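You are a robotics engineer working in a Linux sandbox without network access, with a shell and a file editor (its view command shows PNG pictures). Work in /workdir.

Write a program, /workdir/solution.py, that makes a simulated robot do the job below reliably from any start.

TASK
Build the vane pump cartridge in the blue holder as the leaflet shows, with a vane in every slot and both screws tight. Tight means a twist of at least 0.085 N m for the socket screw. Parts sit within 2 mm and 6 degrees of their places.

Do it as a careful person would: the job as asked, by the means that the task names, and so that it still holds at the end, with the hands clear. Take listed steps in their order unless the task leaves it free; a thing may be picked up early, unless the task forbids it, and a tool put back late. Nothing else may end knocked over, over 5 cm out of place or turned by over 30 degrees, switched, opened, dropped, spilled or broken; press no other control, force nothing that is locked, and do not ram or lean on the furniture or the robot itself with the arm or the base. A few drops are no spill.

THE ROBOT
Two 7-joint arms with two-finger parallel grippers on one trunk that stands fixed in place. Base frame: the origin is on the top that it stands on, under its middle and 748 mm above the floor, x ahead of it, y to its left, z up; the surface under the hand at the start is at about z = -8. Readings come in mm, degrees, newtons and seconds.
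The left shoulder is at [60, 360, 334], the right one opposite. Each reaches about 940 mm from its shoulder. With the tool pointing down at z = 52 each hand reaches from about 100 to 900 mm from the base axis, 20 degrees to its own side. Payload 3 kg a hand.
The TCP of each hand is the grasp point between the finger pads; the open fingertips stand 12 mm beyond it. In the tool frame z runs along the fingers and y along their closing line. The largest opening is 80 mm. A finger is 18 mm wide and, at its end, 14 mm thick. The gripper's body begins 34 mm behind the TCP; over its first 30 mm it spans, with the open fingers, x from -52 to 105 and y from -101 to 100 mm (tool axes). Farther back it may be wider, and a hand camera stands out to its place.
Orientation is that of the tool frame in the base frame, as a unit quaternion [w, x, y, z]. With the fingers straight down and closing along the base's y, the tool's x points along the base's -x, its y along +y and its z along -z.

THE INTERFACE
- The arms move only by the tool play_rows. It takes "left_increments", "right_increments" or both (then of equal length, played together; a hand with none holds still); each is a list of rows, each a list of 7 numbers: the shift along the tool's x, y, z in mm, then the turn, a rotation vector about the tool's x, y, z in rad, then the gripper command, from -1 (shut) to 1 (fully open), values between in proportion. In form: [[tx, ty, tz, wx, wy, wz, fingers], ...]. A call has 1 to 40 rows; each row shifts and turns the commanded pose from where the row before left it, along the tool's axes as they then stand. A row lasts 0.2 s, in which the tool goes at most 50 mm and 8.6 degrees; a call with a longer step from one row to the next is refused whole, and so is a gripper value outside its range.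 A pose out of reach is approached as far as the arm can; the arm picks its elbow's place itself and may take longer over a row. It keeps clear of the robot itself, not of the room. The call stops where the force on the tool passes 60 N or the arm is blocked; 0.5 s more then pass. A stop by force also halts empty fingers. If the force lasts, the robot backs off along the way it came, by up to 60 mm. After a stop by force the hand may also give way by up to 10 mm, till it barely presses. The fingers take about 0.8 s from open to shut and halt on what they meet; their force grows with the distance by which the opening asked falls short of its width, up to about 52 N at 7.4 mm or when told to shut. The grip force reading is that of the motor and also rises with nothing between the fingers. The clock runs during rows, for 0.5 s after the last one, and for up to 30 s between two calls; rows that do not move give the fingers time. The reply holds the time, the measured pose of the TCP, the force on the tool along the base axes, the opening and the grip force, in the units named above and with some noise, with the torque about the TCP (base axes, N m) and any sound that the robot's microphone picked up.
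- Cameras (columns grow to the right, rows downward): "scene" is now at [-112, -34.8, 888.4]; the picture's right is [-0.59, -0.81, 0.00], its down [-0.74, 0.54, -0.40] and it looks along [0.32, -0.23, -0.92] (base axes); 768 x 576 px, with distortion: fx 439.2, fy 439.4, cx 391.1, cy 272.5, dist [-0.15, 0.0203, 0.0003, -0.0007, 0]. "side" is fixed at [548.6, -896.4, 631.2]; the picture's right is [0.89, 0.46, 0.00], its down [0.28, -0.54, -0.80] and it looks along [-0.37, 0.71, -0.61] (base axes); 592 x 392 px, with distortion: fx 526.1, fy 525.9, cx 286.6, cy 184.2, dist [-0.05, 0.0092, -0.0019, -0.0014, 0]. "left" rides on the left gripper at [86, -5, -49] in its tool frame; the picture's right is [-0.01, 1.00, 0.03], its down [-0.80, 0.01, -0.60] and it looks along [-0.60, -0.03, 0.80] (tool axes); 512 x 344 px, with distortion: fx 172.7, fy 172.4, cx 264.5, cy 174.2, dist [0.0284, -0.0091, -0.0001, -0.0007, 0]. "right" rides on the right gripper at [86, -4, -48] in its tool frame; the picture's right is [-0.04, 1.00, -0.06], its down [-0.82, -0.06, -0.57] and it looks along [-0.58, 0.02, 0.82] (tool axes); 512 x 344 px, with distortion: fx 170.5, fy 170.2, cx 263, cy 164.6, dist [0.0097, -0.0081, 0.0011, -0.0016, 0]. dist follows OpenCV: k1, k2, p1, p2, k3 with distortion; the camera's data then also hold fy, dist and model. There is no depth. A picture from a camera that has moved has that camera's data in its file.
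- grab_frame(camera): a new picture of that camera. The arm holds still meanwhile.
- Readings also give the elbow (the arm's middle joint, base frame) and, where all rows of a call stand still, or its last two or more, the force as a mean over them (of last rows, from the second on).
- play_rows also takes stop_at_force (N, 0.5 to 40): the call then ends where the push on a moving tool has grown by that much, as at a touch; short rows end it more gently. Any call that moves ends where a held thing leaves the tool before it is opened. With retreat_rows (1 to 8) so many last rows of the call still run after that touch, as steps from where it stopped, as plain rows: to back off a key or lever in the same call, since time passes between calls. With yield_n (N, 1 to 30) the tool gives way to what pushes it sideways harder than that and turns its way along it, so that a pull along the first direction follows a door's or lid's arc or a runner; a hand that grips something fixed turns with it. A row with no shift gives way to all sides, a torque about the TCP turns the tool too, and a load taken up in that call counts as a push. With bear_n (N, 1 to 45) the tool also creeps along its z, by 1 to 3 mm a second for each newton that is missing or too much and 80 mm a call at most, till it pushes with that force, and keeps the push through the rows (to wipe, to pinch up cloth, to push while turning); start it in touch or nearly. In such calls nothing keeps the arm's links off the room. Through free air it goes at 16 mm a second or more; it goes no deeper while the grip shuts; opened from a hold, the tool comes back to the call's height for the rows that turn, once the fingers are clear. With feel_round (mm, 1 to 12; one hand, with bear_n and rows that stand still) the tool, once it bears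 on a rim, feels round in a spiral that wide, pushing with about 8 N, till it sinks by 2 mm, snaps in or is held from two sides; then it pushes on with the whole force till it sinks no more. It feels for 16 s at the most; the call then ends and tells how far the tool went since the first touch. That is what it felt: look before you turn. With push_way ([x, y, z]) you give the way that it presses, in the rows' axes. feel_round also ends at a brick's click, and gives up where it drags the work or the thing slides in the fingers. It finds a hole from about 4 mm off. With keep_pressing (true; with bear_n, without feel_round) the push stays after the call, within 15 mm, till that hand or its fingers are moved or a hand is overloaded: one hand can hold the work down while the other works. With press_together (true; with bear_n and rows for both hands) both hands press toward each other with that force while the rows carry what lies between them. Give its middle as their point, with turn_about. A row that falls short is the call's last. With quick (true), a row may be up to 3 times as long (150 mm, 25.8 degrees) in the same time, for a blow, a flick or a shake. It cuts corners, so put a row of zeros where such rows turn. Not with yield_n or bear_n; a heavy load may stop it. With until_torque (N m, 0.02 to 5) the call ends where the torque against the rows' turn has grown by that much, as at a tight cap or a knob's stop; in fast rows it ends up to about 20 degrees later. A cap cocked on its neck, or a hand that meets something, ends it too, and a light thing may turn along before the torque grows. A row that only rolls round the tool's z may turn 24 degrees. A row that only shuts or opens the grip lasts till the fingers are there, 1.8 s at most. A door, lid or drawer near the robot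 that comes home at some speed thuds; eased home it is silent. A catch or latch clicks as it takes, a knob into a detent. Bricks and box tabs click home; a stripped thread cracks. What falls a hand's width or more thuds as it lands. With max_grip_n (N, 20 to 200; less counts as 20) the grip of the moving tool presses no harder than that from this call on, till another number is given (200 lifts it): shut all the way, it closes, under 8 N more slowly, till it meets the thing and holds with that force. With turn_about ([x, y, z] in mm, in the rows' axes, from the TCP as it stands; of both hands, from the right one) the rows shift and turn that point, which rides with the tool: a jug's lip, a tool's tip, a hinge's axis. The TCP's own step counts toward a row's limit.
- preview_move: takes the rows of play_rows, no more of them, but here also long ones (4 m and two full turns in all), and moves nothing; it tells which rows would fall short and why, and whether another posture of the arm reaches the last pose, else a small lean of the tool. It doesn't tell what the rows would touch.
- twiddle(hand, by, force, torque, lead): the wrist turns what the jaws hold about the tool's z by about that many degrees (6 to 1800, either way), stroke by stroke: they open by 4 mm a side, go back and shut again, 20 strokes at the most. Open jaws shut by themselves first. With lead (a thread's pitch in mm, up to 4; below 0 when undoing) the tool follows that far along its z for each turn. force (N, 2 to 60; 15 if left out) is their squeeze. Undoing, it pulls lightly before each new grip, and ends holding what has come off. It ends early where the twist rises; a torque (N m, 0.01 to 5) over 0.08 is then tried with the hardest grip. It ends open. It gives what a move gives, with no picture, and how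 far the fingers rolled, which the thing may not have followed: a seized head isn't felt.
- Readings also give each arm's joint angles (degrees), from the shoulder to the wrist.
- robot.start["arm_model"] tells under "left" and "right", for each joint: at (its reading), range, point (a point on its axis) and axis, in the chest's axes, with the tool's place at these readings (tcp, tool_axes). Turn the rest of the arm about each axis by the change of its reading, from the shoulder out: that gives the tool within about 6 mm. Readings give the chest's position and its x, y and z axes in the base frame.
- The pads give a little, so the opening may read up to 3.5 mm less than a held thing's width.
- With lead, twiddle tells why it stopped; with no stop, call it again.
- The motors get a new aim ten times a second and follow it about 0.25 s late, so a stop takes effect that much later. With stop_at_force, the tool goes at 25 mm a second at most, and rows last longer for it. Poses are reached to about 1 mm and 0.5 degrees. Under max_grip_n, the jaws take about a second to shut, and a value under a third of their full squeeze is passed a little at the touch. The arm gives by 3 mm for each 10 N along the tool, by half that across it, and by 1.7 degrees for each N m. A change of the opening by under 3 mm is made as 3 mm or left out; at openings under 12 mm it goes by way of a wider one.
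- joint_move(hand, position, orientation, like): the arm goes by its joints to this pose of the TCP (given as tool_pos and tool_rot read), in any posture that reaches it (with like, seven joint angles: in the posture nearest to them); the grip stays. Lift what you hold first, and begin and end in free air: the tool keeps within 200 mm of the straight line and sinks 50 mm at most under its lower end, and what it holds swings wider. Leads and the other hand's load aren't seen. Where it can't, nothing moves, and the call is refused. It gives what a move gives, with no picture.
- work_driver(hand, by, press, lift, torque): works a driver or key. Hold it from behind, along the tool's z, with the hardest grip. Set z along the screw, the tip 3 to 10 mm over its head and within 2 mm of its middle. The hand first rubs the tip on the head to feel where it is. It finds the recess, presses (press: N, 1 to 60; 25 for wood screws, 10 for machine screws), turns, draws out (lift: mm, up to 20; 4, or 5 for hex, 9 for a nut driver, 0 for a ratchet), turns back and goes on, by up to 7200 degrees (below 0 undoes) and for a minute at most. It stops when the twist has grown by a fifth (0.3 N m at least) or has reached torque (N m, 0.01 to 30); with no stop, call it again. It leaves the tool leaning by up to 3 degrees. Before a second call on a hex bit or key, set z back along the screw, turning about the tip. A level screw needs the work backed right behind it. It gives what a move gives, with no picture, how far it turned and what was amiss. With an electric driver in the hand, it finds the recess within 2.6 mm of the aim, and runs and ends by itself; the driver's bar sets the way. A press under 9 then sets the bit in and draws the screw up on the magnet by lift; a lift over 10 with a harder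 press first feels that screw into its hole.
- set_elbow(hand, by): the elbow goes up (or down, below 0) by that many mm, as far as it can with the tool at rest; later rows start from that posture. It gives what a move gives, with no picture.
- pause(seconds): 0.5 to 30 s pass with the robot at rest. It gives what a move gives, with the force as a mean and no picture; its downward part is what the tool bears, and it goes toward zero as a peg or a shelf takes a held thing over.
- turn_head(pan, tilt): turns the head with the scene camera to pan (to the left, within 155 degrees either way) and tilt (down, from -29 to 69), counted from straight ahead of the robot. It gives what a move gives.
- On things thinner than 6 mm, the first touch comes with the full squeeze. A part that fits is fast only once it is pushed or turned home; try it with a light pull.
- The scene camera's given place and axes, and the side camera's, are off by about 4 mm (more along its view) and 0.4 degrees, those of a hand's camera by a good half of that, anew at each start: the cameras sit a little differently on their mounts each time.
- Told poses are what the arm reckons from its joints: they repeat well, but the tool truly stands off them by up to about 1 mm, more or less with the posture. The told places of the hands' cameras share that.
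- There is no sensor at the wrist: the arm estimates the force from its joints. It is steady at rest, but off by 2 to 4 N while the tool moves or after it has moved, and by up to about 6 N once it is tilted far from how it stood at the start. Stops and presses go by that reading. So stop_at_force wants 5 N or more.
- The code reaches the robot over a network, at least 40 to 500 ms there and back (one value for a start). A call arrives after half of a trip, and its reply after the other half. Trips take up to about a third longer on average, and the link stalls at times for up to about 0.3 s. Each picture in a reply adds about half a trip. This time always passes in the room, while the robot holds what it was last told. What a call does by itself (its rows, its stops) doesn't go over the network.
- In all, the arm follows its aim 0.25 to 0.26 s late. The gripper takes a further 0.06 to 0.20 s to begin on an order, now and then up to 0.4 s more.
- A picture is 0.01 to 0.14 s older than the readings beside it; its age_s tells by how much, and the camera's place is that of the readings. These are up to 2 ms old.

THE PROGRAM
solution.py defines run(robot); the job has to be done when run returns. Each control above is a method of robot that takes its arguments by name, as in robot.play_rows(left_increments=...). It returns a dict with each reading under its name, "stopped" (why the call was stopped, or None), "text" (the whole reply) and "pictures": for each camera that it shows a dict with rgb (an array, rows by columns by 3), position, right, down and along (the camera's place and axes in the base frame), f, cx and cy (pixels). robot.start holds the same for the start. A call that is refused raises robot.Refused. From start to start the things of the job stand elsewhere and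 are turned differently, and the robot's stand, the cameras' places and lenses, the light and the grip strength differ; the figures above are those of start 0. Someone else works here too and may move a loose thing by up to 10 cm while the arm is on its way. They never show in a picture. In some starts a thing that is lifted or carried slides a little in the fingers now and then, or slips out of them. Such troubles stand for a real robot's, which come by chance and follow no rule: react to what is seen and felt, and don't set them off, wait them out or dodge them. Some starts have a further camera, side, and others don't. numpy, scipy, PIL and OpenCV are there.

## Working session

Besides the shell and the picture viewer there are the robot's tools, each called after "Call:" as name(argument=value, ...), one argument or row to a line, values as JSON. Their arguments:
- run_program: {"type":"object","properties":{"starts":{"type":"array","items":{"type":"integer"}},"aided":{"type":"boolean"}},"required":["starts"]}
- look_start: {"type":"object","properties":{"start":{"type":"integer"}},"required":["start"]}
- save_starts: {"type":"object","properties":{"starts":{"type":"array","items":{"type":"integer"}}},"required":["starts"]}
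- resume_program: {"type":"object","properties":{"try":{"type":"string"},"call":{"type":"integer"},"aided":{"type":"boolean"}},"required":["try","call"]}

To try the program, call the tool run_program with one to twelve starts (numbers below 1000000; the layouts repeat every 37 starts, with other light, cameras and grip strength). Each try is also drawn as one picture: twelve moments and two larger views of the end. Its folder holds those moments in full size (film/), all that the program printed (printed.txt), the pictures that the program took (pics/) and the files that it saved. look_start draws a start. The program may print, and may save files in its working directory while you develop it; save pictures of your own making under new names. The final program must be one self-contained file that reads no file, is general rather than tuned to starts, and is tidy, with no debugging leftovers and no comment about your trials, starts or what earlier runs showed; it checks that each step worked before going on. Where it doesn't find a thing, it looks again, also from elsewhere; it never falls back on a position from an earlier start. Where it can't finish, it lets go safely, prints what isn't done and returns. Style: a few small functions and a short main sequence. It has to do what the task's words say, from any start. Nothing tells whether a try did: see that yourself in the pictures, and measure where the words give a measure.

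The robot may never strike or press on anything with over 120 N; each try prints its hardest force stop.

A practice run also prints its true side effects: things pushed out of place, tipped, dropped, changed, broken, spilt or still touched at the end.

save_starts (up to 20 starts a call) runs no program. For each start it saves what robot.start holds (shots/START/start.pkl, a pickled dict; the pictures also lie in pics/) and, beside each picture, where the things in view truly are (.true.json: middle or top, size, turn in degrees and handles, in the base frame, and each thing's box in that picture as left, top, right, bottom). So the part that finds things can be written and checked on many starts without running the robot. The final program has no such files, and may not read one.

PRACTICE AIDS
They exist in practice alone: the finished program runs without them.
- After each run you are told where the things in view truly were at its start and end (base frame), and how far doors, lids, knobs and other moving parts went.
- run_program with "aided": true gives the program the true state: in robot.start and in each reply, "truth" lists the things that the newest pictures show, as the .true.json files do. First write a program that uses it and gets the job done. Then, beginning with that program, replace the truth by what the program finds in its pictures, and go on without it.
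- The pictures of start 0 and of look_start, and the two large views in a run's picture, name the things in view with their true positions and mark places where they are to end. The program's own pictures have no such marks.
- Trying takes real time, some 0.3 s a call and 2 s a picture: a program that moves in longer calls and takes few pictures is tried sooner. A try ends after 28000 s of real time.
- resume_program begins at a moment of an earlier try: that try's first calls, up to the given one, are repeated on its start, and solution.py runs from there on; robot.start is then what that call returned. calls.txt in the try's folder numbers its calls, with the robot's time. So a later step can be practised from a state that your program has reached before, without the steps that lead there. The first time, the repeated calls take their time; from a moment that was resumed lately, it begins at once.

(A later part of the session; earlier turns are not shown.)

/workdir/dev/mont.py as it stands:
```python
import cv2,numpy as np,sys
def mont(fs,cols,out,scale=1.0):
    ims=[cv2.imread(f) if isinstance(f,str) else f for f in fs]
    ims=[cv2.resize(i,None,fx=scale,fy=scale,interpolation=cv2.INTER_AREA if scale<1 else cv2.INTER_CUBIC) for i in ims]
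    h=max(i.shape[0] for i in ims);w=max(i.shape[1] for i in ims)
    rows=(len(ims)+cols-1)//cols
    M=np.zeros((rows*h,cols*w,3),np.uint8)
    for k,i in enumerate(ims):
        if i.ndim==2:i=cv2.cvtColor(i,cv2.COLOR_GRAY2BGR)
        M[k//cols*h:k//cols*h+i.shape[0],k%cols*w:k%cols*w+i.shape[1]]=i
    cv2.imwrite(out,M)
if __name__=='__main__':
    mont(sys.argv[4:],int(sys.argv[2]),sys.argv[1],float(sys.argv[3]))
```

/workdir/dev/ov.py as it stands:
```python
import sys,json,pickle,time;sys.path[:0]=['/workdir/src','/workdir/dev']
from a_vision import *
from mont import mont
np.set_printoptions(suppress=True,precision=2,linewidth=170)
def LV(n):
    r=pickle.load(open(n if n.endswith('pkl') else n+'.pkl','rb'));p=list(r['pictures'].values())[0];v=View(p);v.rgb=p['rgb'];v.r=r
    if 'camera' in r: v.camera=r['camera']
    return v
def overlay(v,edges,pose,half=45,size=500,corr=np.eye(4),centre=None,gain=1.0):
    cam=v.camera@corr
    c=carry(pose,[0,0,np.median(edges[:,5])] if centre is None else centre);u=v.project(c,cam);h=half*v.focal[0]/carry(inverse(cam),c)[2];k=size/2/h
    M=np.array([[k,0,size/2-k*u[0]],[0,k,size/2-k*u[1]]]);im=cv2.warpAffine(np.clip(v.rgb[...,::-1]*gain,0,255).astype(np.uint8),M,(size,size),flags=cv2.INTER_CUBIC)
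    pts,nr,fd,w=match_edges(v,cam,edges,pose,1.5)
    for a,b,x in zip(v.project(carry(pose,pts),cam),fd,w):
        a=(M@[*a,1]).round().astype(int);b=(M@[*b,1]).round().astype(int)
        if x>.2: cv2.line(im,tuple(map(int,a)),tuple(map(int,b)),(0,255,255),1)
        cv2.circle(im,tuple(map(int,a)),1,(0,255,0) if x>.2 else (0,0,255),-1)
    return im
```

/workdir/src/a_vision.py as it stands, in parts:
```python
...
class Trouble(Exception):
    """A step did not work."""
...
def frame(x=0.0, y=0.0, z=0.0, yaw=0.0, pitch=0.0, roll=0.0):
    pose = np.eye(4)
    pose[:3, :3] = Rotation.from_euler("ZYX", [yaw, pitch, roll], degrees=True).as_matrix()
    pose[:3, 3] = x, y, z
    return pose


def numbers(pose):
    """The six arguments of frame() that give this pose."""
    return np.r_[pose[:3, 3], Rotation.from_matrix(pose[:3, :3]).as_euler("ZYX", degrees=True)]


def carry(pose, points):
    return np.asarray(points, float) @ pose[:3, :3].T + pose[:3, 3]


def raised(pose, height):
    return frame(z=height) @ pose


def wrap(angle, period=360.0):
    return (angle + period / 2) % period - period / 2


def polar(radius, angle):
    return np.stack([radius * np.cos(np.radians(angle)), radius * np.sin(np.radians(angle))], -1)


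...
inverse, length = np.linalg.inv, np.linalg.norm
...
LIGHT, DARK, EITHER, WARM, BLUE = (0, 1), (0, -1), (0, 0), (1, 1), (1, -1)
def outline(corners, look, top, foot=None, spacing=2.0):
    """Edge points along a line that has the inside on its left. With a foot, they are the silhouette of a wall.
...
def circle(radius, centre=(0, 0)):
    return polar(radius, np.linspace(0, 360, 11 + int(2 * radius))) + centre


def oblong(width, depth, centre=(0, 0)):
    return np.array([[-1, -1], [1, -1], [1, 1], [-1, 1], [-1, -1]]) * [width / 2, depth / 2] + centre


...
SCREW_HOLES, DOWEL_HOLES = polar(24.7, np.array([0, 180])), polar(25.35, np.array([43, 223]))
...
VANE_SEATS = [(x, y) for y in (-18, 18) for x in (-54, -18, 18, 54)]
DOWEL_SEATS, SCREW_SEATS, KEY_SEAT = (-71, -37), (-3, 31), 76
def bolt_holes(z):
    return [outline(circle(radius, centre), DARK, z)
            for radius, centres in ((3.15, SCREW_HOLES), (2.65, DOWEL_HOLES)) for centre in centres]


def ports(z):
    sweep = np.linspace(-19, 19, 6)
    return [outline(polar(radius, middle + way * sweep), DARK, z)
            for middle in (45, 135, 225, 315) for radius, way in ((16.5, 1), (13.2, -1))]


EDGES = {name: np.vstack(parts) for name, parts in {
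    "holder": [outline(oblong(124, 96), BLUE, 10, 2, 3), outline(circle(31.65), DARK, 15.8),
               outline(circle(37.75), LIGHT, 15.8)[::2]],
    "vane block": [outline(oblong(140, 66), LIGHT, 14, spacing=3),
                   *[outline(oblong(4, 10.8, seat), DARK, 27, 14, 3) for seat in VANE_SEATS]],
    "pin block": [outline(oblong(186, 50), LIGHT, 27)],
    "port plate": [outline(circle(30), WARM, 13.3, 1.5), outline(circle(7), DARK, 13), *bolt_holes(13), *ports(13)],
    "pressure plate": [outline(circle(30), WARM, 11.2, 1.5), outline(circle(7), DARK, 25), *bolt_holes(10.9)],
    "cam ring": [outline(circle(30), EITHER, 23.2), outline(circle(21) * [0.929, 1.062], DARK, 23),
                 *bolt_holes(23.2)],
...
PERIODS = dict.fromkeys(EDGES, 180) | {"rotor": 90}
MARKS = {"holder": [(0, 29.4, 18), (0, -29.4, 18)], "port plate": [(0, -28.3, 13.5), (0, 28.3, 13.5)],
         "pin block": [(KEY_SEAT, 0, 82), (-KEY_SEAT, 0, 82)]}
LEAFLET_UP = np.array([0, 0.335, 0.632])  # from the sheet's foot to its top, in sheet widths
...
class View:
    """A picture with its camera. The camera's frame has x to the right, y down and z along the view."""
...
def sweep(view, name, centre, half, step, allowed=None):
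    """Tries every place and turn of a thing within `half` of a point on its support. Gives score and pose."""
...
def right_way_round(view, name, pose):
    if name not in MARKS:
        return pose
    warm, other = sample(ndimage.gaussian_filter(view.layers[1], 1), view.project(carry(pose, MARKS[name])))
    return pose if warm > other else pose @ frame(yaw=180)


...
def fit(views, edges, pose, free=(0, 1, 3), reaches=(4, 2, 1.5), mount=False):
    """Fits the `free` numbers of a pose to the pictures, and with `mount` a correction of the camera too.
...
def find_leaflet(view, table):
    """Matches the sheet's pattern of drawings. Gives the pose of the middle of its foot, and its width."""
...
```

View /workdir/out/m.png

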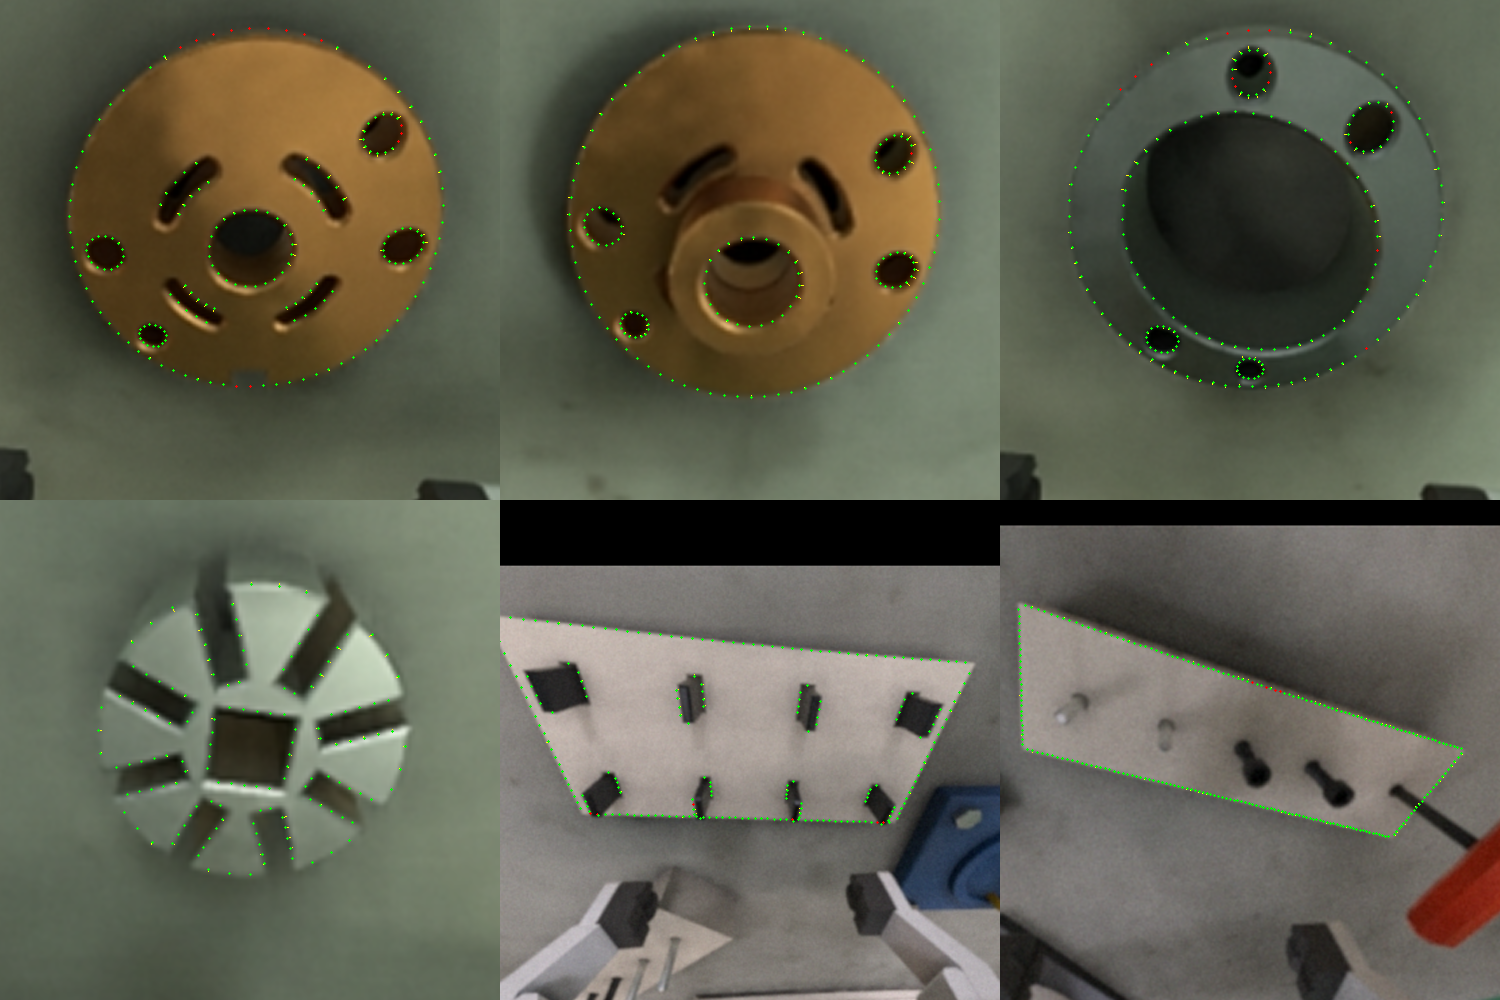

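```bash
cd /workdir && python3 - <<'E'
s=open('src/a_vision.py').read()
s=s.replace("((16.5, 1), (13.2, -1))","((17.15, 1), (13.85, -1))")
s=s.replace('''outline(circle(7), DARK, 25), *bolt_holes(10.9)],''','''outline(circle(7), DARK, 25), *bolt_holes(10.9),
                       *ports(11)],''')
open('src/a_vision.py','w').write(s)
E
cat > src/b_arm.py <<'E'


# ---------------------------------------------------------------- arms

TOOL = frame(pitch=180)  # the tool frame of the interface, in the hand's frame


class Arm:
    """One arm with its hand and camera. With the wrist flipped, it reaches in close to its own base."""

    def __init__(self, robot, name):
        self.robot, self.name = robot, name
        self.side = 1 if name == "right" else -1
        self.shoulder = np.add(robot.start["arm_model"][name]["point"][1], robot.start["chest position"])
        self.opening, self.flipped, self.parked = 80.0, False, False
        self.correction = np.eye(4)
        self.note(robot.start)

    def note(self, reply):
        self.pose = frame(*reply[self.name + "_tool_pos"])
        self.pose[:3, :3] = Rotation.from_quat(np.roll(reply[self.name + "_tool_rot"], -1)).as_matrix() @ TOOL[:3, :3]
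        self.width, self.force = reply[self.name + "_width"], np.array(reply[self.name + "_force"])
        return reply

    def rows(self, path, step=48.0, turn=8.0):
        rows, here = [], self.pose
        for goal in path:
            change = inverse(here @ TOOL) @ goal @ TOOL
            shift, twist = change[:3, 3], Rotation.from_matrix(change[:3, :3]).as_rotvec()
            count = int(max(length(shift) / step, np.degrees(length(twist)) / turn)) + 1
            rows += [[*Rotation.from_rotvec(-twist * i / count).apply(shift / count), *(twist / count),
                      self.opening / 40 - 1] for i in range(count)]
            here = goal
        return np.array(rows).tolist()

    def reaches(self, path):
        reply = self.robot.preview_move(**{self.name + "_increments": self.rows(path, 1000, 90)})
        return "every row is in reach" in reply["text"]

    def move(self, *path, step=48.0, **options):
        """Goes through the poses. Tells whether it got through without a stop."""
        rows = self.rows(path, step)
        for first in range(0, len(rows), 40):
            reply = self.note(self.robot.play_rows(**{self.name + "_increments": rows[first:first + 40]}, **options))
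            if reply["stopped"]:
                return False
        return True

    def settle(self, pose, within=0.25):
        for _ in range(4):
            if length((pose - self.pose)[:3, 3] * [1, 1, 0.3]) < within:
                break
            self.move(pose)

    def set_fingers(self, opening):
        self.opening = opening
        self.move(*[self.pose] * 3)

    def look(self):
        view = View(self.robot.grab_frame(camera=self.name)["pictures"][self.name])
        view.camera = view.camera @ self.correction
        return view

    def bearing(self, pose, flipped):
        """A pose as seen from the shoulder: azimuth, radius, height, the hand's roll, pitch and lean."""
        x, y, z, yaw, pitch, lean = numbers(frame(*-self.shoulder[:2]) @ pose)
        azimuth, middle = np.degrees(np.arctan2(y, x)), 180 if flipped else 55
        return np.array([azimuth, np.hypot(x, y), z, wrap(self.side * (yaw - azimuth) - middle), pitch, lean])

    def at(self, azimuth, radius, z, roll, pitch=0.0, lean=0.0):
        yaw = azimuth + self.side * (roll + (180 if self.flipped else 55))
        return frame(*(self.shoulder[:2] + polar(radius, azimuth)), z, yaw, pitch, lean)

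    def slack(self, pose, flipped):
        """How far a pose lies within the arm's reach, in mm or degrees."""
        azimuth, radius, z, roll = self.bearing(pose @ frame(z=207), flipped)[:4]
        span = np.hypot(radius + (60 if flipped else -80), z - self.shoulder[2])
        return min(span - 200, 712 - span, 135 - abs(roll), 150 - abs(azimuth), 572 - z - 0.86 * radius if flipped else 99)

    def sweep_to(self, goal, height):
        """The poses of a path that goes to a height, round the shoulder, and from there to the goal."""
        start, end = self.bearing(self.pose, self.flipped), self.bearing(goal, self.flipped)
        corners = np.array([start, start, end, end])
        corners[1:3, 2] = height
        path = []
        for a, b in zip(corners, corners[1:]):
            azimuth, radius, z, roll, pitch, _ = b - a
            way = length([np.radians(azimuth) * max(a[1], b[1]), radius, z])
            count = int(np.ceil(max(way / 92, np.hypot(azimuth + self.side * roll, pitch) / 15.5) - 0.02))
            path += [self.at(*(a + (b - a) * (i + 1) / count)) for i in range(count)]
        return path + [goal]

    def flip(self):
        """Flips the wrist over, beside the robot. The hand has to stand at flip_pose()."""
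        self.flipped = not self.flipped
        pose = self.flip_pose()
        like = [-112, 0, 0, 158, -145, -20, 45] if self.flipped else [-100, -20, 0, 165, 0, 40, -90]
        self.note(self.robot.joint_move(
            hand=self.name, position=pose[:3, 3].tolist(), like=like,
            orientation=np.roll(Rotation.from_matrix((pose @ TOOL)[:3, :3]).as_quat(), 1).tolist()))

    def flip_pose(self):
        return self.at(-100, 230, 150, -90) if self.flipped else self.at(-100, 340, 200, 35)

    def ready_pose(self, z=400):
        return frame(250, -90 * self.side, z)

    def park(self):
        self.move(frame(*self.pose[:2, 3], max(400, self.pose[2, 3])), self.ready_pose(620) if self.side < 0 else frame(330, -330, 620), frame(330, -330 * self.side, 620))
        self.parked = True

    def unpark(self):
        self.move(*([self.ready_pose(620), self.ready_pose()] if self.side < 0 else [frame(380, -300, 400)]))
        self.parked = False
E
cat > src/c_job.py <<'E'


# ---------------------------------------------------------------- the bench

def patch(width, depth, z, spacing=10):
    """Points all over a level oblong."""
    return np.array([(x, y, z) for x in np.linspace(-width / 2, width / 2, int(width / spacing) + 2)
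                     for y in np.linspace(-depth / 2, depth / 2, int(depth / spacing) + 2)])


def drum(radius, *heights):
    return np.array([(x, y, z) for z in heights for x, y in circle(radius)[::2]])


SHAPES = {name: np.vstack(parts) for name, parts in {
    "holder": [patch(124, 96, 10), patch(112, 84, 15, 200), drum(38, 16), drum(32, 16), drum(5.5, 40, 57),
               drum(3, 21) + [0, 29.4, 0]],
    "vane block": [patch(140, 66, 14)], "pin block": [patch(186, 50, 27)],
    "port plate": [drum(30, 14), drum(20, 14)], "pressure plate": [drum(30, 12), drum(12, 26)],
    "cam ring": [drum(30, 24), drum(22, 24)], "rotor": [drum(18.5, 24), drum(9, 24)],
    "vane": [patch(10, 3, 23.5)], "dowel": [drum(2.5, 30, 46)], "screw": [drum(5, 51)], "key": [patch(72, 17, 84)],
}.items()}

MAST = np.vstack([drum(55, 20, 55), patch(190, 70, 95) - [25, 0, 0], patch(190, 70, 110) - [25, 0, 0],
                  *[patch(44, 44, z, 30) - [0.23 * (z - 105), 0, 0] for z in range(110, 500, 25)]])
ARM_BASE = np.vstack([drum(78, 20, 70, 120), drum(62, 170, 220, 270), drum(110, 330)])

# The height of the TCP over a thing's foot, the width between the pads, the opening round it, the hand's turns.
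GRIPS = {"port plate": (19.5, 60, 76, range(0, 360, 15)), "pressure plate": (14, 60, 76, range(0, 360, 15)),
         "cam ring": (21, 60, 76, range(0, 360, 15)), "rotor": (22, 36.8, 50, range(0, 360, 45)),
         "dowel": (43, 5, 16, range(0, 360, 15)), "screw": (52, 10, 20, range(0, 360, 15)),
         "vane": (28.5, 3, 14, (0, 180)), "key": (76, 17, 34, (0, 180))}
SYMMETRY = {"port plate": 360, "rotor": 90, "dowel": 15, "screw": 15}


class Thing:
    """Something on the bench. Its seat is its pose on its parent, or on the table if it has none."""

    def __init__(self, kind, seat, parent=None):
        self.kind, self.seat, self.parent = kind, seat, parent

    @property
    def pose(self):
        return self.parent.pose @ self.seat if self.parent else self.seat


def clearance(pose, opening, points):
    """The least gap between the hand and the points."""
    pad = opening / 2
    boxes = np.array([[-9, pad, -12, 9, pad + 14, 10], [-11, pad, 10, 11, pad + 25, 34], [-32, -1, 34, 32, 104, 135],
                      [30, -1, 42, 53, 18, 88], [-120, -1, 42, -30, 22, 105], [-48, -1, 135, 48, 48, 265]])[:, None]
    local = carry(inverse(pose), points)
    local[:, 1] = abs(local[:, 1])
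    return np.maximum(boxes[..., :3] - local, local - boxes[..., 3:]).max(-1).min()


class Bench:
    """The robot and what it knows of the things before it."""

    def __init__(self, robot):
        self.robot = robot
        self.left, self.right = Arm(robot, "left"), Arm(robot, "right")
        self.things, self.fixtures = {}, np.zeros((0, 3))
        self.table = -5.0

    def obstacles(self, without=None):
        return np.vstack([self.fixtures, MAST, *[ARM_BASE + arm.shoulder * [1, 1, 0] for arm in (self.left, self.right)],
                          *[carry(t.pose, SHAPES[t.kind]) for t in self.things.values() if t is not without]])

    def strain(self, arm, flipped, poses, opening, points):
        """How near the limits of reach and the obstacles these poses lie; infinite if beyond."""
        slack = min(arm.slack(pose, flipped) for pose in poses)
        gap = min(clearance(pose, opening, points) for pose in poses) if slack > 0 else 0
        return 6 * np.exp(-slack / 20) + 6 * np.exp(-gap / 4) if gap > 0 else np.inf

    def travel(self, arm, goal, load=None):
        """Goes round the obstacles to a pose in free air."""
        points = self.obstacles(load)
        hang = GRIPS[load.kind][0] if load else 0

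        def gap(pose):
            near = length(points[:, :2] - pose[:2, 3], axis=1) < arm.width / 2 + 25
            return min(clearance(pose, arm.width, points), pose[2, 3] - hang - points[near, 2].max(initial=0))

        def merit(path):
            between = [(a + b) / 2 for a, b in zip([arm.pose] + path, path)]
            return min(25, *map(gap, path + between), *[arm.slack(pose, arm.flipped) + 25 for pose in path])

        lowest = min(arm.pose[2, 3], goal[2, 3])
        heights = sorted({*(lowest + np.arange(0, 300, 20)), max(arm.pose[2, 3], goal[2, 3])})
        paths = sorted((arm.sweep_to(goal, height) for height in heights), key=lambda path: -round(merit(path) / 3))
        path = next((path for path in paths[:4] if merit(path) > 0 and arm.reaches(path)), None)
        if path is None or not arm.move(*path) or length((goal - arm.pose)[:3, 3]) > 15:
            raise Trouble(f"the {arm.name} hand cannot get to {goal[:3, 3].round()}")
        arm.settle(goal, 1.0)

    def put_away(self, arm):
        if not arm.parked:
            self.engage(arm, False)
            self.travel(arm, arm.ready_pose() if arm.side < 0 else frame(380, -300, 400))
            arm.park()

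    def engage(self, arm, flipped):
        """Makes this arm, in this posture, the one at work."""
        if arm.parked:
            self.put_away(self.left if arm is self.right else self.right)
            arm.unpark()
        if arm.flipped != flipped:
            self.travel(arm, arm.flip_pose())
            arm.flip()

    def postures(self):
        """Each arm and posture, with the cost of changing to it."""
        return [(arm, flipped, 0.6 * arm.parked + 0.6 * (arm.flipped != flipped) + flipped)
                for arm, flipped in ((self.left, False), (self.right, False), (self.right, True))]


def survey(bench):
    bench.right.park()
    bench.left.park()
    bench.robot.turn_head(pan=0, tilt=69)
    view = View(bench.robot.grab_frame(camera="scene")["pictures"]["scene"])
    leaflet, width = find_leaflet(view, bench.table)
    bench.fixtures = carry(leaflet, [width * ([u, 0, 0] + v * LEAFLET_UP) for u in np.linspace(-0.52, 0.52, 22)
                                     for v in np.linspace(0, 1.03, 16)])
    things = bench.things

    def allowed(grid):
        x, y, _ = np.moveaxis(carry(inverse(leaflet), grid), -1, 0)
        free = (y < 0) | (abs(x) > width / 2 + y / 4)
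        if name.endswith("block"):
            free &= length(grid - things["holder"].pose[:3, 3], axis=-1) < 380
        for thing in things.values():
            free &= (abs(carry(inverse(thing.pose), grid)) > abs(SHAPES[thing.kind]).max(0) + 5)[..., :2].any(-1)
        return free

    for name in EDGES:
        score, pose = sweep(view, name, np.array([250, -60, bench.table]), 460, 2, allowed)
        things[name] = Thing(name, right_way_round(view, name, pose))
        print(name, score, numbers(things[name].pose))
    for i, (x, y) in enumerate(VANE_SEATS):
        things[f"vane {i + 1}"] = Thing("vane", frame(x, y, 5, 90), things["vane block"])
    for i in range(2):
        things[f"dowel {i + 1}"] = Thing("dowel", frame(DOWEL_SEATS[i], 0, 5), things["pin block"])
        things[f"screw {i + 1}"] = Thing("screw", frame(SCREW_SEATS[i], 0, 5), things["pin block"])
    things["key"] = Thing("key", frame(KEY_SEAT, 0, 5, 90), things["pin block"])


def locate(view, name, guess, half=25):
    score, pose = sweep(view, name, guess[:3, 3], half, 1.0)
    pose, _, support = fit([view], EDGES[name], right_way_round(view, name, pose), (0, 1, 2, 3), (6, 3, 2, 1.5))
    if name not in MARKS:
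        turn = numbers(inverse(pose) @ guess)[3]
        pose = pose @ frame(yaw=turn - wrap(turn, PERIODS[name]))
    print(' locate', name, round(score, 2), round(support, 2), numbers(pose)[:4], 'moved', numbers(inverse(guess) @ pose)[:4])
    return pose


def calibrate(bench, arm):
    holder = bench.things["holder"]
    points = bench.obstacles()
    centre = holder.pose[:3, 3]
    poses = [frame(*centre, yaw) @ (frame(45, 0, 80) if yaw % 40 else frame(25, 0, 85, 0, 25)) for yaw in range(0, 360, 20)]
    poses = [p for p in poses if bench.strain(arm, False, [p], 80, points) < 3]
    poses.sort(key=lambda pose: arm.bearing(pose, False)[3])
    poses = [poses[i] for i in np.unique(np.linspace(0, len(poses) - 1, 6).round().astype(int))]
    bench.engage(arm, False)
    views = []
    for pose in poses:
        bench.travel(arm, pose)
        views.append(arm.look())
    seen = [locate(view, "holder", holder.pose, 35) for view in views]
    guess = frame(*np.median(seen, 0)[:3, 3], numbers(seen[0])[3])
    holder.seat, arm.correction, support = fit(views, EDGES["holder"], guess, (0, 1, 2, 3), (12, 6, 3, 1.5), True)
    print('calib', arm.name, numbers(holder.seat), numbers(arm.correction), support)
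    bench.table = holder.seat[2, 3]
    for thing in bench.things.values():
        if not thing.parent:
            thing.seat[2, 3] = bench.table


def over(pose, z):
    """The hand's poses at a height: straight over a pose, and where its camera looks down on it."""
    above = raised(pose, z - pose[2, 3])
    return above, above @ frame(x=46)


def plan(bench, thing, goal):
    height, _, opening, turns = GRIPS[thing.kind]
    points = bench.obstacles(thing)
    pick_z = thing.pose[2, 3] + SHAPES[thing.kind][:, 2].max() + 34
    place_z = max(bench.things["holder"].pose[2, 3] + 62, goal[2, 3] + (60 if thing.kind == "screw" else 0)) + height + 8
    options = []
    for arm, flipped, change in bench.postures():
        cache = {}
        for turn in turns:
            grasp = thing.pose @ frame(z=height, yaw=turn)
            cost = change + bench.strain(arm, flipped, [grasp, *over(grasp, pick_z)], opening, points)
            for spin in range(0, 360, SYMMETRY.get(thing.kind, 180)):
                place = goal @ frame(z=height, yaw=turn + spin)
                if (turn + spin) % 360 not in cache:
                    cache[(turn + spin) % 360] = bench.strain(arm, flipped, [place, *over(place, place_z)], opening, points)
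                options.append((cost + cache[(turn + spin) % 360], arm, flipped, turn, spin))
    best = min(options, key=lambda option: option[0])
    print('plan', thing.kind, round(best[0], 2), best[1].name, best[2:])
    if best[0] == np.inf:
        raise Trouble("no plan")
    return (*best[1:], pick_z, place_z)


def transfer(bench, name, parent, seat, entry, landmark):
    thing, parent = bench.things[name], bench.things[parent]
    height, width, opening, _ = GRIPS[thing.kind]
    arm, flipped, turn, spin, pick_z, place_z = plan(bench, thing, parent.pose @ seat)
    grip = frame(z=height, yaw=turn)
    bench.engage(arm, flipped)
    arm.opening = opening
    bench.travel(arm, over(thing.pose @ grip, pick_z)[1])
    root = thing.parent or thing
    root.seat = locate(arm.look(), root.kind, root.pose, 40)
    grasp = thing.pose @ grip
    arm.move(over(grasp, pick_z)[0], over(grasp, pick_z - 18)[0])
    arm.settle(over(grasp, pick_z - 19)[0])
    ok = arm.move(grasp, stop_at_force=10)
    arm.settle(grasp)
    arm.set_fingers(0)
    print(' grasp', ok, arm.width, numbers(inverse(grasp) @ arm.pose), arm.force)
    held = inverse(arm.pose) @ thing.pose
    held[1, 3] = 0
    arm.look()
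    arm.move(over(grasp, pick_z + 6)[0])
    seat = seat @ frame(yaw=spin)
    bench.travel(arm, over(parent.pose @ seat @ grip, place_z)[1], thing)
    view = arm.look()
    for mark in landmark:
        mark = bench.things[mark]
        pose, _, support = fit([view], EDGES[mark.kind], mark.pose, (0, 1, 2, 3))
        print(' mark', mark.kind, round(support, 2), numbers(inverse(mark.pose) @ pose)[:4])
        mark.seat = inverse(mark.parent.pose) @ pose if mark.parent else pose
    held = frame(*numbers(held)[:4])
    place = parent.pose @ seat @ inverse(held)
    arm.move(over(place, place_z)[0])
    arm.settle(over(place, place_z - 2)[0])
    for z in (*entry, 0):
        ok = arm.move(raised(place, z), stop_at_force=10, step=3)
        print(' down', z, ok, numbers(inverse(place) @ arm.pose), arm.force)
        if not ok:
            break
        if z:
            arm.settle(raised(place, z), 0.15)
    arm.look()
    if arm.pose[2, 3] - place[2, 3] > 2.5:
        arm.move(*[arm.pose] * 3, bear_n=10, feel_round=3)
        print(' felt', numbers(inverse(place) @ arm.pose), arm.force)
    arm.set_fingers(max(13, width + 8))
    arm.move(over(place, place_z)[0])
    thing.parent, thing.seat = parent, seat
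    arm.move(over(place, place_z)[1])
    arm.look()


def run(robot):
    bench = Bench(robot)
    survey(bench)
    calibrate(bench, bench.right)
    calibrate(bench, bench.left)
    transfer(bench, "port plate", "holder", frame(z=10), (49, 13), ["holder"])
    for i in range(2):
        transfer(bench, f"dowel {i + 1}", "port plate", frame(*DOWEL_HOLES[i], 0), (16,), ["holder", "port plate"])
    transfer(bench, "rotor", "holder", frame(z=24), (35,), ["holder"])
    transfer(bench, "cam ring", "port plate", frame(z=14), (38,), ["holder", "port plate"])
E
cat > dev/tail.py <<'E'


# ================= dev only
import pickle, time, sys, traceback
np.set_printoptions(suppress=True, precision=2, linewidth=200)
_run = run
class _R:
    def __init__(s, r):
        s._r = r; s.start = r.start; s.Refused = r.Refused; s.n = 0; s.log = open('log.txt', 'w'); s.truth = None
    def __getattr__(s, k):
        f = getattr(s._r, k)
        def g(**a):
            s.n += 1
            r = f(**a)
            h = 'left' if 'left_increments' in a or a.get('hand') == 'left' else 'right'
            o = {x: (len(y) if x.endswith('increments') else y) for x, y in a.items()}
            extra = {x: y for x, y in r.items() if not x.startswith(('left_', 'right_', 'chest', 'head', 'pictures', 'text', 'clock', 'truth', 'left joints', 'right joints')) and y is not None}
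            print(s.n, r.get('clock'), k, o, *[r.get(h + x, '') for x in ('_tool_pos', '_force', '_width', '_joint angles')], extra, r['text'][:300] if k == 'preview_move' else '', file=s.log, flush=True)
            if 'feel_round' in a or k in ('work_driver', 'twiddle'): print('  #%d' % s.n, k, extra)
            if r.get('truth'): s.truth = r['truth']
            s.last = r
            return r
        return g
_look = Arm.look
def _look2(self):
    v = _look(self)
    r = self.robot
    pickle.dump(dict(r.last, camera=v.camera, hand=self.pose, width=self.width, things={k: t.pose for k, t in _B[0].things.items()}), open('v%04d.pkl' % r.n, 'wb'))
    print('  #%d look' % r.n, self.name)
    return v
Arm.look = _look2
_B = []
_init = Bench.__init__
def _init2(self, robot):
    _init(self, robot); _B.append(self)
Bench.__init__ = _init2
def run(robot):
    t = time.process_time()
    r = _R(robot)
    try:
        _run(r)
    except Exception:
        print(traceback.format_exc()[-1500:])
    print('calls', r.n, 'cpu', round(time.process_time() - t))
E
cat > dev/mk.sh <<'E'
#!/bin/bash
cd /workdir; cat src/[a-z]_*.py > solution.py; [ "$1" = final ] || cat dev/tail.py $1 >> solution.py; python3 -c "import ast;ast.parse(open('solution.py').read())"; wc -l solution.py
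E
chmod +x dev/mk.sh; dev/mk.sh
```

```text
694 solution.py
```

Call:
run_program(
  starts=[19],
  aided=true,
)

```text
start 19: the program ran to its end; ended at 90 s after 53 calls; force stops 0; side effects: none; picture: runs/009_start19/film.png
truly, at the start (base frame, mm): notched port plate middle [453.0, 110.0, -1.0], turned -114.0 degrees; slotted rotor middle [211.0, -45.0, 3.0], turned -156.0 degrees; cam ring middle [421.0, 27.0, 4.0], turned -109.0 degrees; hubbed pressure plate middle [245.0, 118.0, 5.0], turned -92.0 degrees; vane middle [216.0, -122.0, 8.0], turned 160.0 degrees; vane middle [204.0, -156.0, 8.0], turned 160.0 degrees; vane middle [191.0, -190.0, 8.0], turned 160.0 degrees; vane middle [179.0, -224.0, 8.0], turned 160.0 degrees; vane middle [250.0, -135.0, 8.0], turned 160.0 degrees; vane middle [238.0, -168.0, 8.0], turned 160.0 degrees; vane middle [225.0, -202.0, 8.0], turned 160.0 degrees; vane middle [213.0, -236.0, 8.0], turned -17.0 degrees; dowel pin middle [437.0, -113.0, 20.0], turned 45.0 degrees; dowel pin middle [426.0, -145.0, 20.0], turned 121.0 degrees; socket screw middle [414.0, -177.0, 22.0], turned 96.0 degrees; socket screw middle [403.0, -209.0, 22.0], turned -90.0 degrees
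truly, at the end (base frame, mm): notched port plate middle [453.0, 110.0, -1.0], turned -114.0 degrees; slotted rotor middle [211.0, -45.0, 3.0], turned -156.0 degrees; cam ring middle [421.0, 27.0, 4.0], turned -109.0 degrees; hubbed pressure plate middle [245.0, 118.0, 5.0], turned -92.0 degrees; vane middle [216.0, -122.0, 8.0], turned 160.0 degrees; vane middle [204.0, -156.0, 8.0], turned 160.0 degrees; vane middle [191.0, -190.0, 8.0], turned 160.0 degrees; vane middle [179.0, -224.0, 8.0], turned 160.0 degrees; vane middle [250.0, -135.0, 8.0], turned 160.0 degrees; vane middle [238.0, -168.0, 8.0], turned 160.0 degrees; vane middle [225.0, -202.0, 8.0], turned 160.0 degrees; vane middle [213.0, -236.0, 8.0], turned -17.0 degrees; dowel pin middle [437.0, -113.0, 20.0], turned 45.0 degrees; dowel pin middle [426.0, -145.0, 20.0], turned 121.0 degrees; socket screw middle [414.0, -177.0, 22.0], turned 96.0 degrees; socket screw middle [403.0, -209.0, 22.0], turned -90.0 degrees
]
pin block 0.72983265 [ 414.   -184.     -5.   -109.52    0.      0.  ]
port plate 0.6556527 [ 454.    108.     -5.   -115.38    0.      0.  ]
pressure plate 0.60825783 [246.   116.    -5.    89.47   0.     0.  ]
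cam ring 0.5962976 [422.    26.    -5.    69.59   0.     0.  ]
rotor 0.7074557 [212.   -48.    -5.    24.63   0.     0.  ]
  #9 look right
  #12 look right
  #15 look right
  #18 look right
  #21 look right
  #24 look right
 locate holder 0.55 0.67 [306.09  24.76  -5.94 -87.65] moved [-2.88 -1.72 -0.94 -1.35]
 locate holder 0.56 0.66 [305.57  25.73  -6.26 -87.66] moved [-3.88 -2.19 -1.26 -1.36]
 locate holder 0.54 0.67 [304.45  25.87  -6.53 -87.75] moved [-4.09 -3.29 -1.53 -1.45]
 locate holder 0.46 0.68 [303.63  24.02  -4.86 -87.61] moved [-2.3  -4.23  0.14 -1.32]
 locate holder 0.45 0.66 [303.9   23.58  -5.07 -87.69] moved [-1.85 -3.99 -0.07 -1.4 ]
 locate holder 0.44 0.68 [304.35  23.2   -5.33 -87.7 ] moved [-1.44 -3.56 -0.33 -1.41]
calib right [304.6   24.15  -6.27 -87.46   0.     0.  ] [-0.25 -1.15  1.18 -0.23 -0.01  0.19] 0.6608153673249435
  #33 look left
  #36 look left
  #39 look left
  #42 look left
  #45 look left
  #48 look left
 locate holder 0.6 0.7 [305.4   24.81  -8.85 -87.47] moved [-0.62  0.83 -2.58 -0.01]
 locate holder 0.61 0.71 [305.63  24.19  -8.51 -87.42] moved [ 0.    1.04 -2.24  0.04]
 locate holder 0.6 0.72 [305.07  23.82  -9.39 -87.43] moved [ 0.35  0.46 -3.12  0.03]
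 locate holder 0.54 0.68 [304.23  23.61  -6.48 -87.53] moved [ 0.51 -0.39 -0.21 -0.07]
 locate holder 0.53 0.7 [303.7   23.88  -7.31 -87.36] moved [ 0.22 -0.9  -1.05  0.11]
 locate holder 0.52 0.71 [303.64  24.55  -6.85 -87.48] moved [-0.45 -0.94 -0.58 -0.02]
calib left [304.62  24.39  -6.48 -87.42   0.     0.  ] [-0.83 -1.03 -0.57  0.08  0.16 -0.17] 0.6942691508865669
plan port plate 5.52 right (False, 135, 0)
Traceback (most recent call last):
  File "solution.py", line 691, in run
    _run(r)
    ~~~~^^^
  File "solution.py", line 646, in run
    transfer(bench, "port plate", "holder", frame(z=10), (49, 13), ["holder"])
    ~~~~~~~~^^^^^^^^^^^^^^^^^^^^^^^^^^^^^^^^^^^^^^^^^^^^^^^^^^^^^^^^^^^^^^^^^^
  File "solution.py", line 597, in transfer
    bench.travel(arm, over(thing.pose @ grip, pick_z)[1])
    ~~~~~~~~~~~~^^^^^^^^^^^^^^^^^^^^^^^^^^^^^^^^^^^^^^^^^
  File "solution.py", line 473, in travel
    raise Trouble(f"the {arm.name} hand cannot get to {goal[:3, 3].round()}")
<run_path>.Trouble: the right hand cannot get to [497. 123.  42.]

calls 53 cpu 11
```

```bash
cd /workdir && cut -c1-260 runs/009_start19/log.txt | sed -n '1,12p;46,60p'; python3 - <<'E'
import pickle
r=pickle.load(open('runs/009_start19/v0048.pkl','rb'));print(r.keys());print(r['truth'][:3])
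E
ls runs/009_start19 runs/009_start19/pics | head -40
```

```text
1 2.5 play_rows {'right_increments': 9} [329.5, -329.6, 619.7] [2.5, 1.5, 0.8] 80.0 [24.9, -43.4, -8.9, 113.2, -6.5, 109.8, 16.3] {} 
2 6.7 play_rows {'left_increments': 17} [329.4, 330.2, 619.7] [-0.5, -1.7, 0.3] 80.0 [62.9, -51.7, -23.8, 111.7, -20.6, 116.0, 38.2] {} 
3 8.0 turn_head {'pan': 0, 'tilt': 69} [329.8, -329.5, 619.5] [2.6, 1.6, 1.0] 80.0 [24.9, -43.3, -8.9, 113.2, -6.5, 109.8, 16.2] {} 
4 None grab_frame {'camera': 'scene'}     {'taken': ''} 
5 14.3 play_rows {'right_increments': 5} [380.0, -300.4, 400.4] [1.7, 0.9, 0.5] 80.0 [25.8, -43.9, -12.0, 146.8, -8.5, 76.8, 19.1] {} 
6 None preview_move {'right_increments': 10}     {'every row is in reach': ''} every row is in reach
7 19.4 play_rows {'right_increments': 19} [335.5, 22.6, 79.6] [3.1, -0.6, -0.9] 80.0 [49.6, 21.5, -0.4, 130.0, 25.4, 48.2, 28.9] {} 
8 20.3 play_rows {'right_increments': 1} [333.2, 22.2, 79.7] [2.5, 1.0, -0.9] 80.0 [49.7, 21.2, -0.3, 130.4, 25.5, 48.0, 29.0] {} 
9 None grab_frame {'camera': 'right'}     {'taken': ''} 
10 None preview_move {'right_increments': 4}     {'every row is in reach': ''} every row is in reach
11 23.2 play_rows {'right_increments': 7} [326.7, 37.8, 80.3] [3.7, -0.2, -1.5] 80.0 [52.1, 25.2, 2.2, 122.5, 6.2, 57.0, 9.7] {} 
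12 None grab_frame {'camera': 'right'}     {'taken': ''} 
46 None preview_move {'left_increments': 4}     {'every row is in reach': ''} every row is in reach
47 72.8 play_rows {'left_increments': 7} [269.5, 52.8, 73.7] [0.6, -0.5, -0.3] 80.0 [39.3, 7.2, 14.4, 160.4, -7.7, 12.7, -158.8] {} 
48 None grab_frame {'camera': 'left'}     {'taken': ''} 
49 None preview_move {'left_increments': 21}     {'every row is in reach': ''} every row is in reach
50 84.0 play_rows {'left_increments': 40} [247.5, 87.9, 400.1] [0.7, 0.6, 0.5] 80.0 [42.9, -42.7, 10.1, 146.4, 6.6, 75.9, 49.1] {} 
51 85.0 play_rows {'left_increments': 1} [250.5, 90.1, 400.4] [0.1, -0.9, 0.4] 80.0 [42.9, -42.8, 9.5, 146.7, 6.6, 75.5, 48.0] {} 
52 88.1 play_rows {'left_increments': 12} [331.3, 329.8, 620.8] [-1.0, 0.3, 1.3] 80.0 [38.3, -44.8, -15.1, 112.3, -11.3, 111.4, 23.0] {} 
53 89.8 play_rows {'right_increments': 5} [379.7, -300.9, 400.1] [4.5, 0.2, 1.5] 80.0 [-20.8, -47.5, 24.2, 146.3, 17.8, 79.5, -7.6] {} 
dict_keys(['stopped', 'text', 'taken', 'truth', 'pictures', 'camera', 'hand', 'width', 'things'])
[{'name': 'notched port plate', 'centre': [453.0, 110.0, -1.0], 'size': [60.0, 59.0, 14.0], 'yaw': -114.0, 'tilt': 0, 'foot_top_z': [-8.0, 6.0]}, {'name': 'slotted rotor', 'centre': [211.0, -45.0, 3.0], 'size': [37.0, 37.0, 24.0], 'yaw': -156.0, 'tilt': 0, 'foot_top_z': [-8.0, 15.0]}, {'name': 'cam ring', 'centre': [421.0, 27.0, 4.0], 'size': [60.0, 60.0, 24.0], 'yaw': -109.0, 'tilt': 0, 'foot_top_z': [-8.0, 16.0]}]
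runs/009_start19:
calls.txt
film
film.png
log.txt
pics
printed.txt
solution.py
v0009.pkl
v0012.pkl
v0015.pkl
v0018.pkl
v0021.pkl
v0024.pkl
v0033.pkl
v0036.pkl
v0039.pkl
v0042.pkl
v0045.pkl
v0048.pkl

runs/009_start19/pics:
000_left.json
000_left.png
000_right.json
000_right.png
000_scene.json
000_scene.png
000_side.json
000_side.png
005_scene.json
005_scene.png
012_right.json
012_right.png
015_right.json
015_right.png
019_right.json
019_right.png
022_right.json
022_right.png
```

View /workdir/runs/009_start19/film.png

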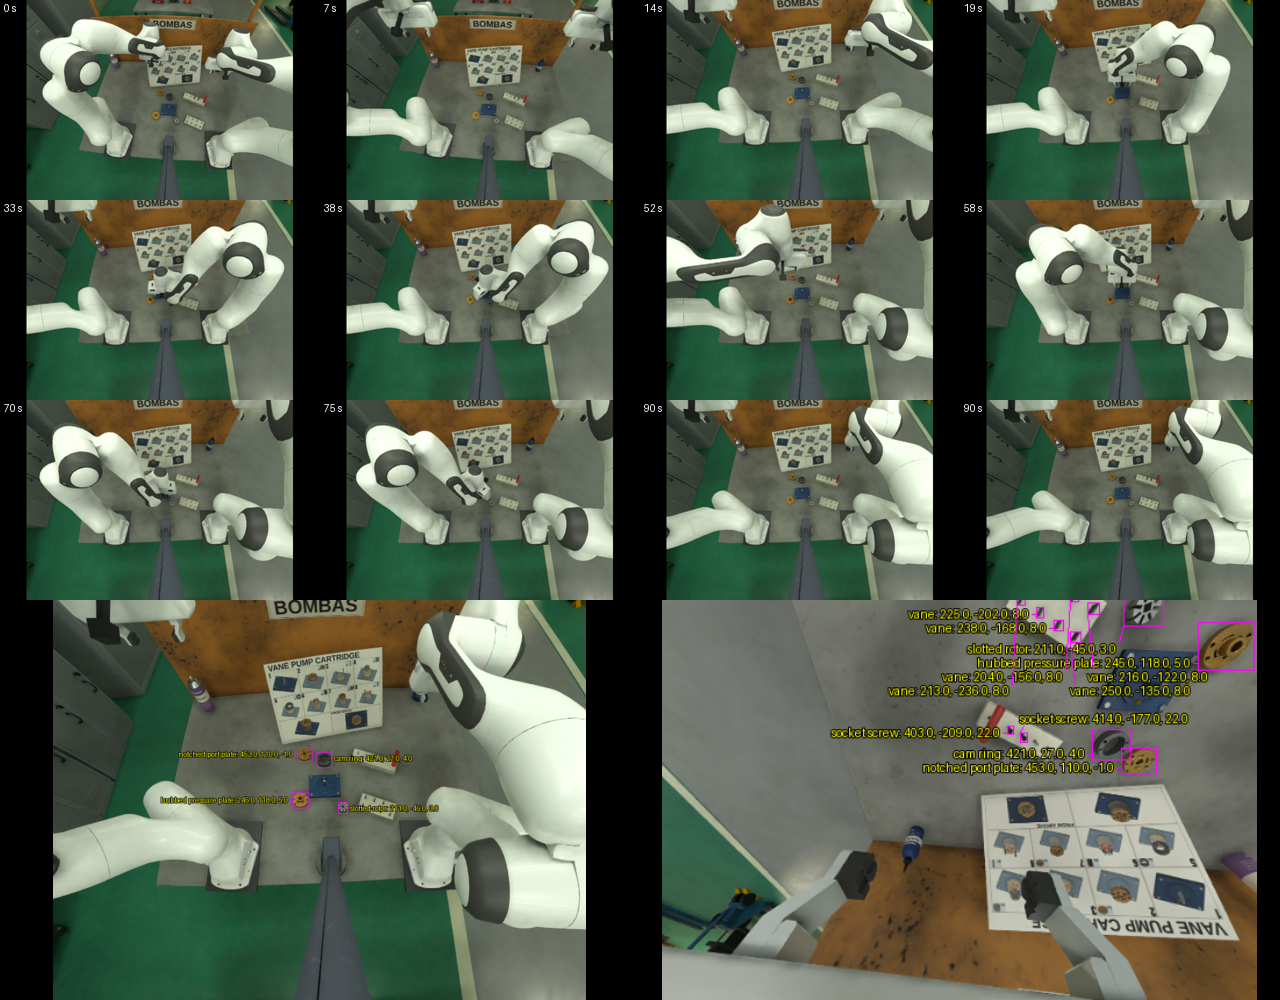

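```bash
cd /workdir && python3 - <<'E'
s=open('src/c_job.py').read()
a=s.index("        hang = GRIPS");b=s.index("        def merit")
s=s[:a]+"\n"+s[b:]
s=s.replace("return min(25, *map(gap, path + between), *[arm.slack(pose, arm.flipped) + 25 for pose in path])","""gaps = np.array([min(clearance(pose, arm.width, points, load), arm.slack(pose, arm.flipped) + 25)
                             for pose in path + between])
            return np.exp(-gaps / 5).sum() + 0.02 * len(path) if gaps.min() > 0 else np.inf""")
s=s.replace("key=lambda path: -round(merit(path) / 3))","key=merit)").replace("if merit(path) > 0 and","if merit(path) < np.inf and")
s=s.replace("def clearance(pose, opening, points):","def clearance(pose, opening, points, load=None):")
s=s.replace("""    local = carry(inverse(pose), points)
    local[:, 1]""","""    if load:
        half = SHAPES[load.kind][:, 0].max()
        boxes = np.vstack([boxes, [[[-half, -1, -GRIPS[load.kind][0], half, pad, 0]]]])
    local = carry(inverse(pose), points)
    local[:, 1]""")
a=s.index("def calibrate");b=s.index("def over")
s=s[:a]+'''def touch(arm, pose):
    arm.move(raised(pose, 7))
    arm.move(raised(pose, -8), step=0.8, stop_at_force=6)
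    print('touch', numbers(arm.pose), arm.force)
    z = arm.pose[2, 3]
    arm.move(raised(pose, 10))
    return z


def calibrate(bench, arm):
    holder = bench.things["holder"]
    points = bench.obstacles()
    centre = holder.pose[:3, 3].copy()
    poses = [frame(*centre, yaw) @ frame(45, 0, 84) for yaw in range(0, 360, 15)]
    poses = [p for p in poses if bench.strain(arm, False, [p], 80, points) < 3]
    poses.sort(key=lambda pose: arm.bearing(pose, False)[3])
    poses = [poses[i] for i in np.unique(np.linspace(0, len(poses) - 1, 5).round().astype(int))]
    bench.engage(arm, False)
    views = []
    for pose in poses:
        bench.travel(arm, pose)
        views.append(arm.look())
    seen = [locate(view, "holder", holder.pose, 35) for view in views]
    guess = frame(*np.median(seen, 0)[:3, 3], numbers(seen[0])[3])
    guess = fit(views, EDGES["holder"], guess, (0, 1, 3), (12, 6, 3), True)[0]
    arm.opening = 0
    top = frame(*guess[:3, 3], numbers(poses[-2])[3]) @ frame(z=69)
    bench.travel(arm, raised(top, 15))
    arm.look()
    guess[2, 3] = touch(arm, top) - 69
    for x, z in ((50, 22), (85, 12)):
        p = min([guess @ frame(yaw=a) @ frame(-x, 0, z) for a in (0, 180)], key=lambda p: -arm.slack(p, False))
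        bench.travel(arm, raised(p, 70)); touch(arm, p); arm.move(raised(p, 70))
    holder.seat, arm.correction, support = fit(views, EDGES["holder"], guess, (0, 1, 3), (12, 6, 3, 1.5), True)
    print('calib', arm.name, numbers(holder.seat), numbers(arm.correction), support)
    bench.table = holder.seat[2, 3]
    shift = holder.seat[:3, 3] - centre
    bench.fixtures += shift
    for thing in bench.things.values():
        if not thing.parent and thing is not holder:
            thing.seat[:3, 3] += shift


'''+s[b:]
open('src/c_job.py','w').write(s)
s=open('dev/tail.py').read()
s=s.replace("    print('  #%d look' % r.n, self.name)\n","    print('#%d' % r.n, end='')\n")
open('dev/tail.py','w').write(s)
E
dev/mk.sh
```

```text
714 solution.py
```

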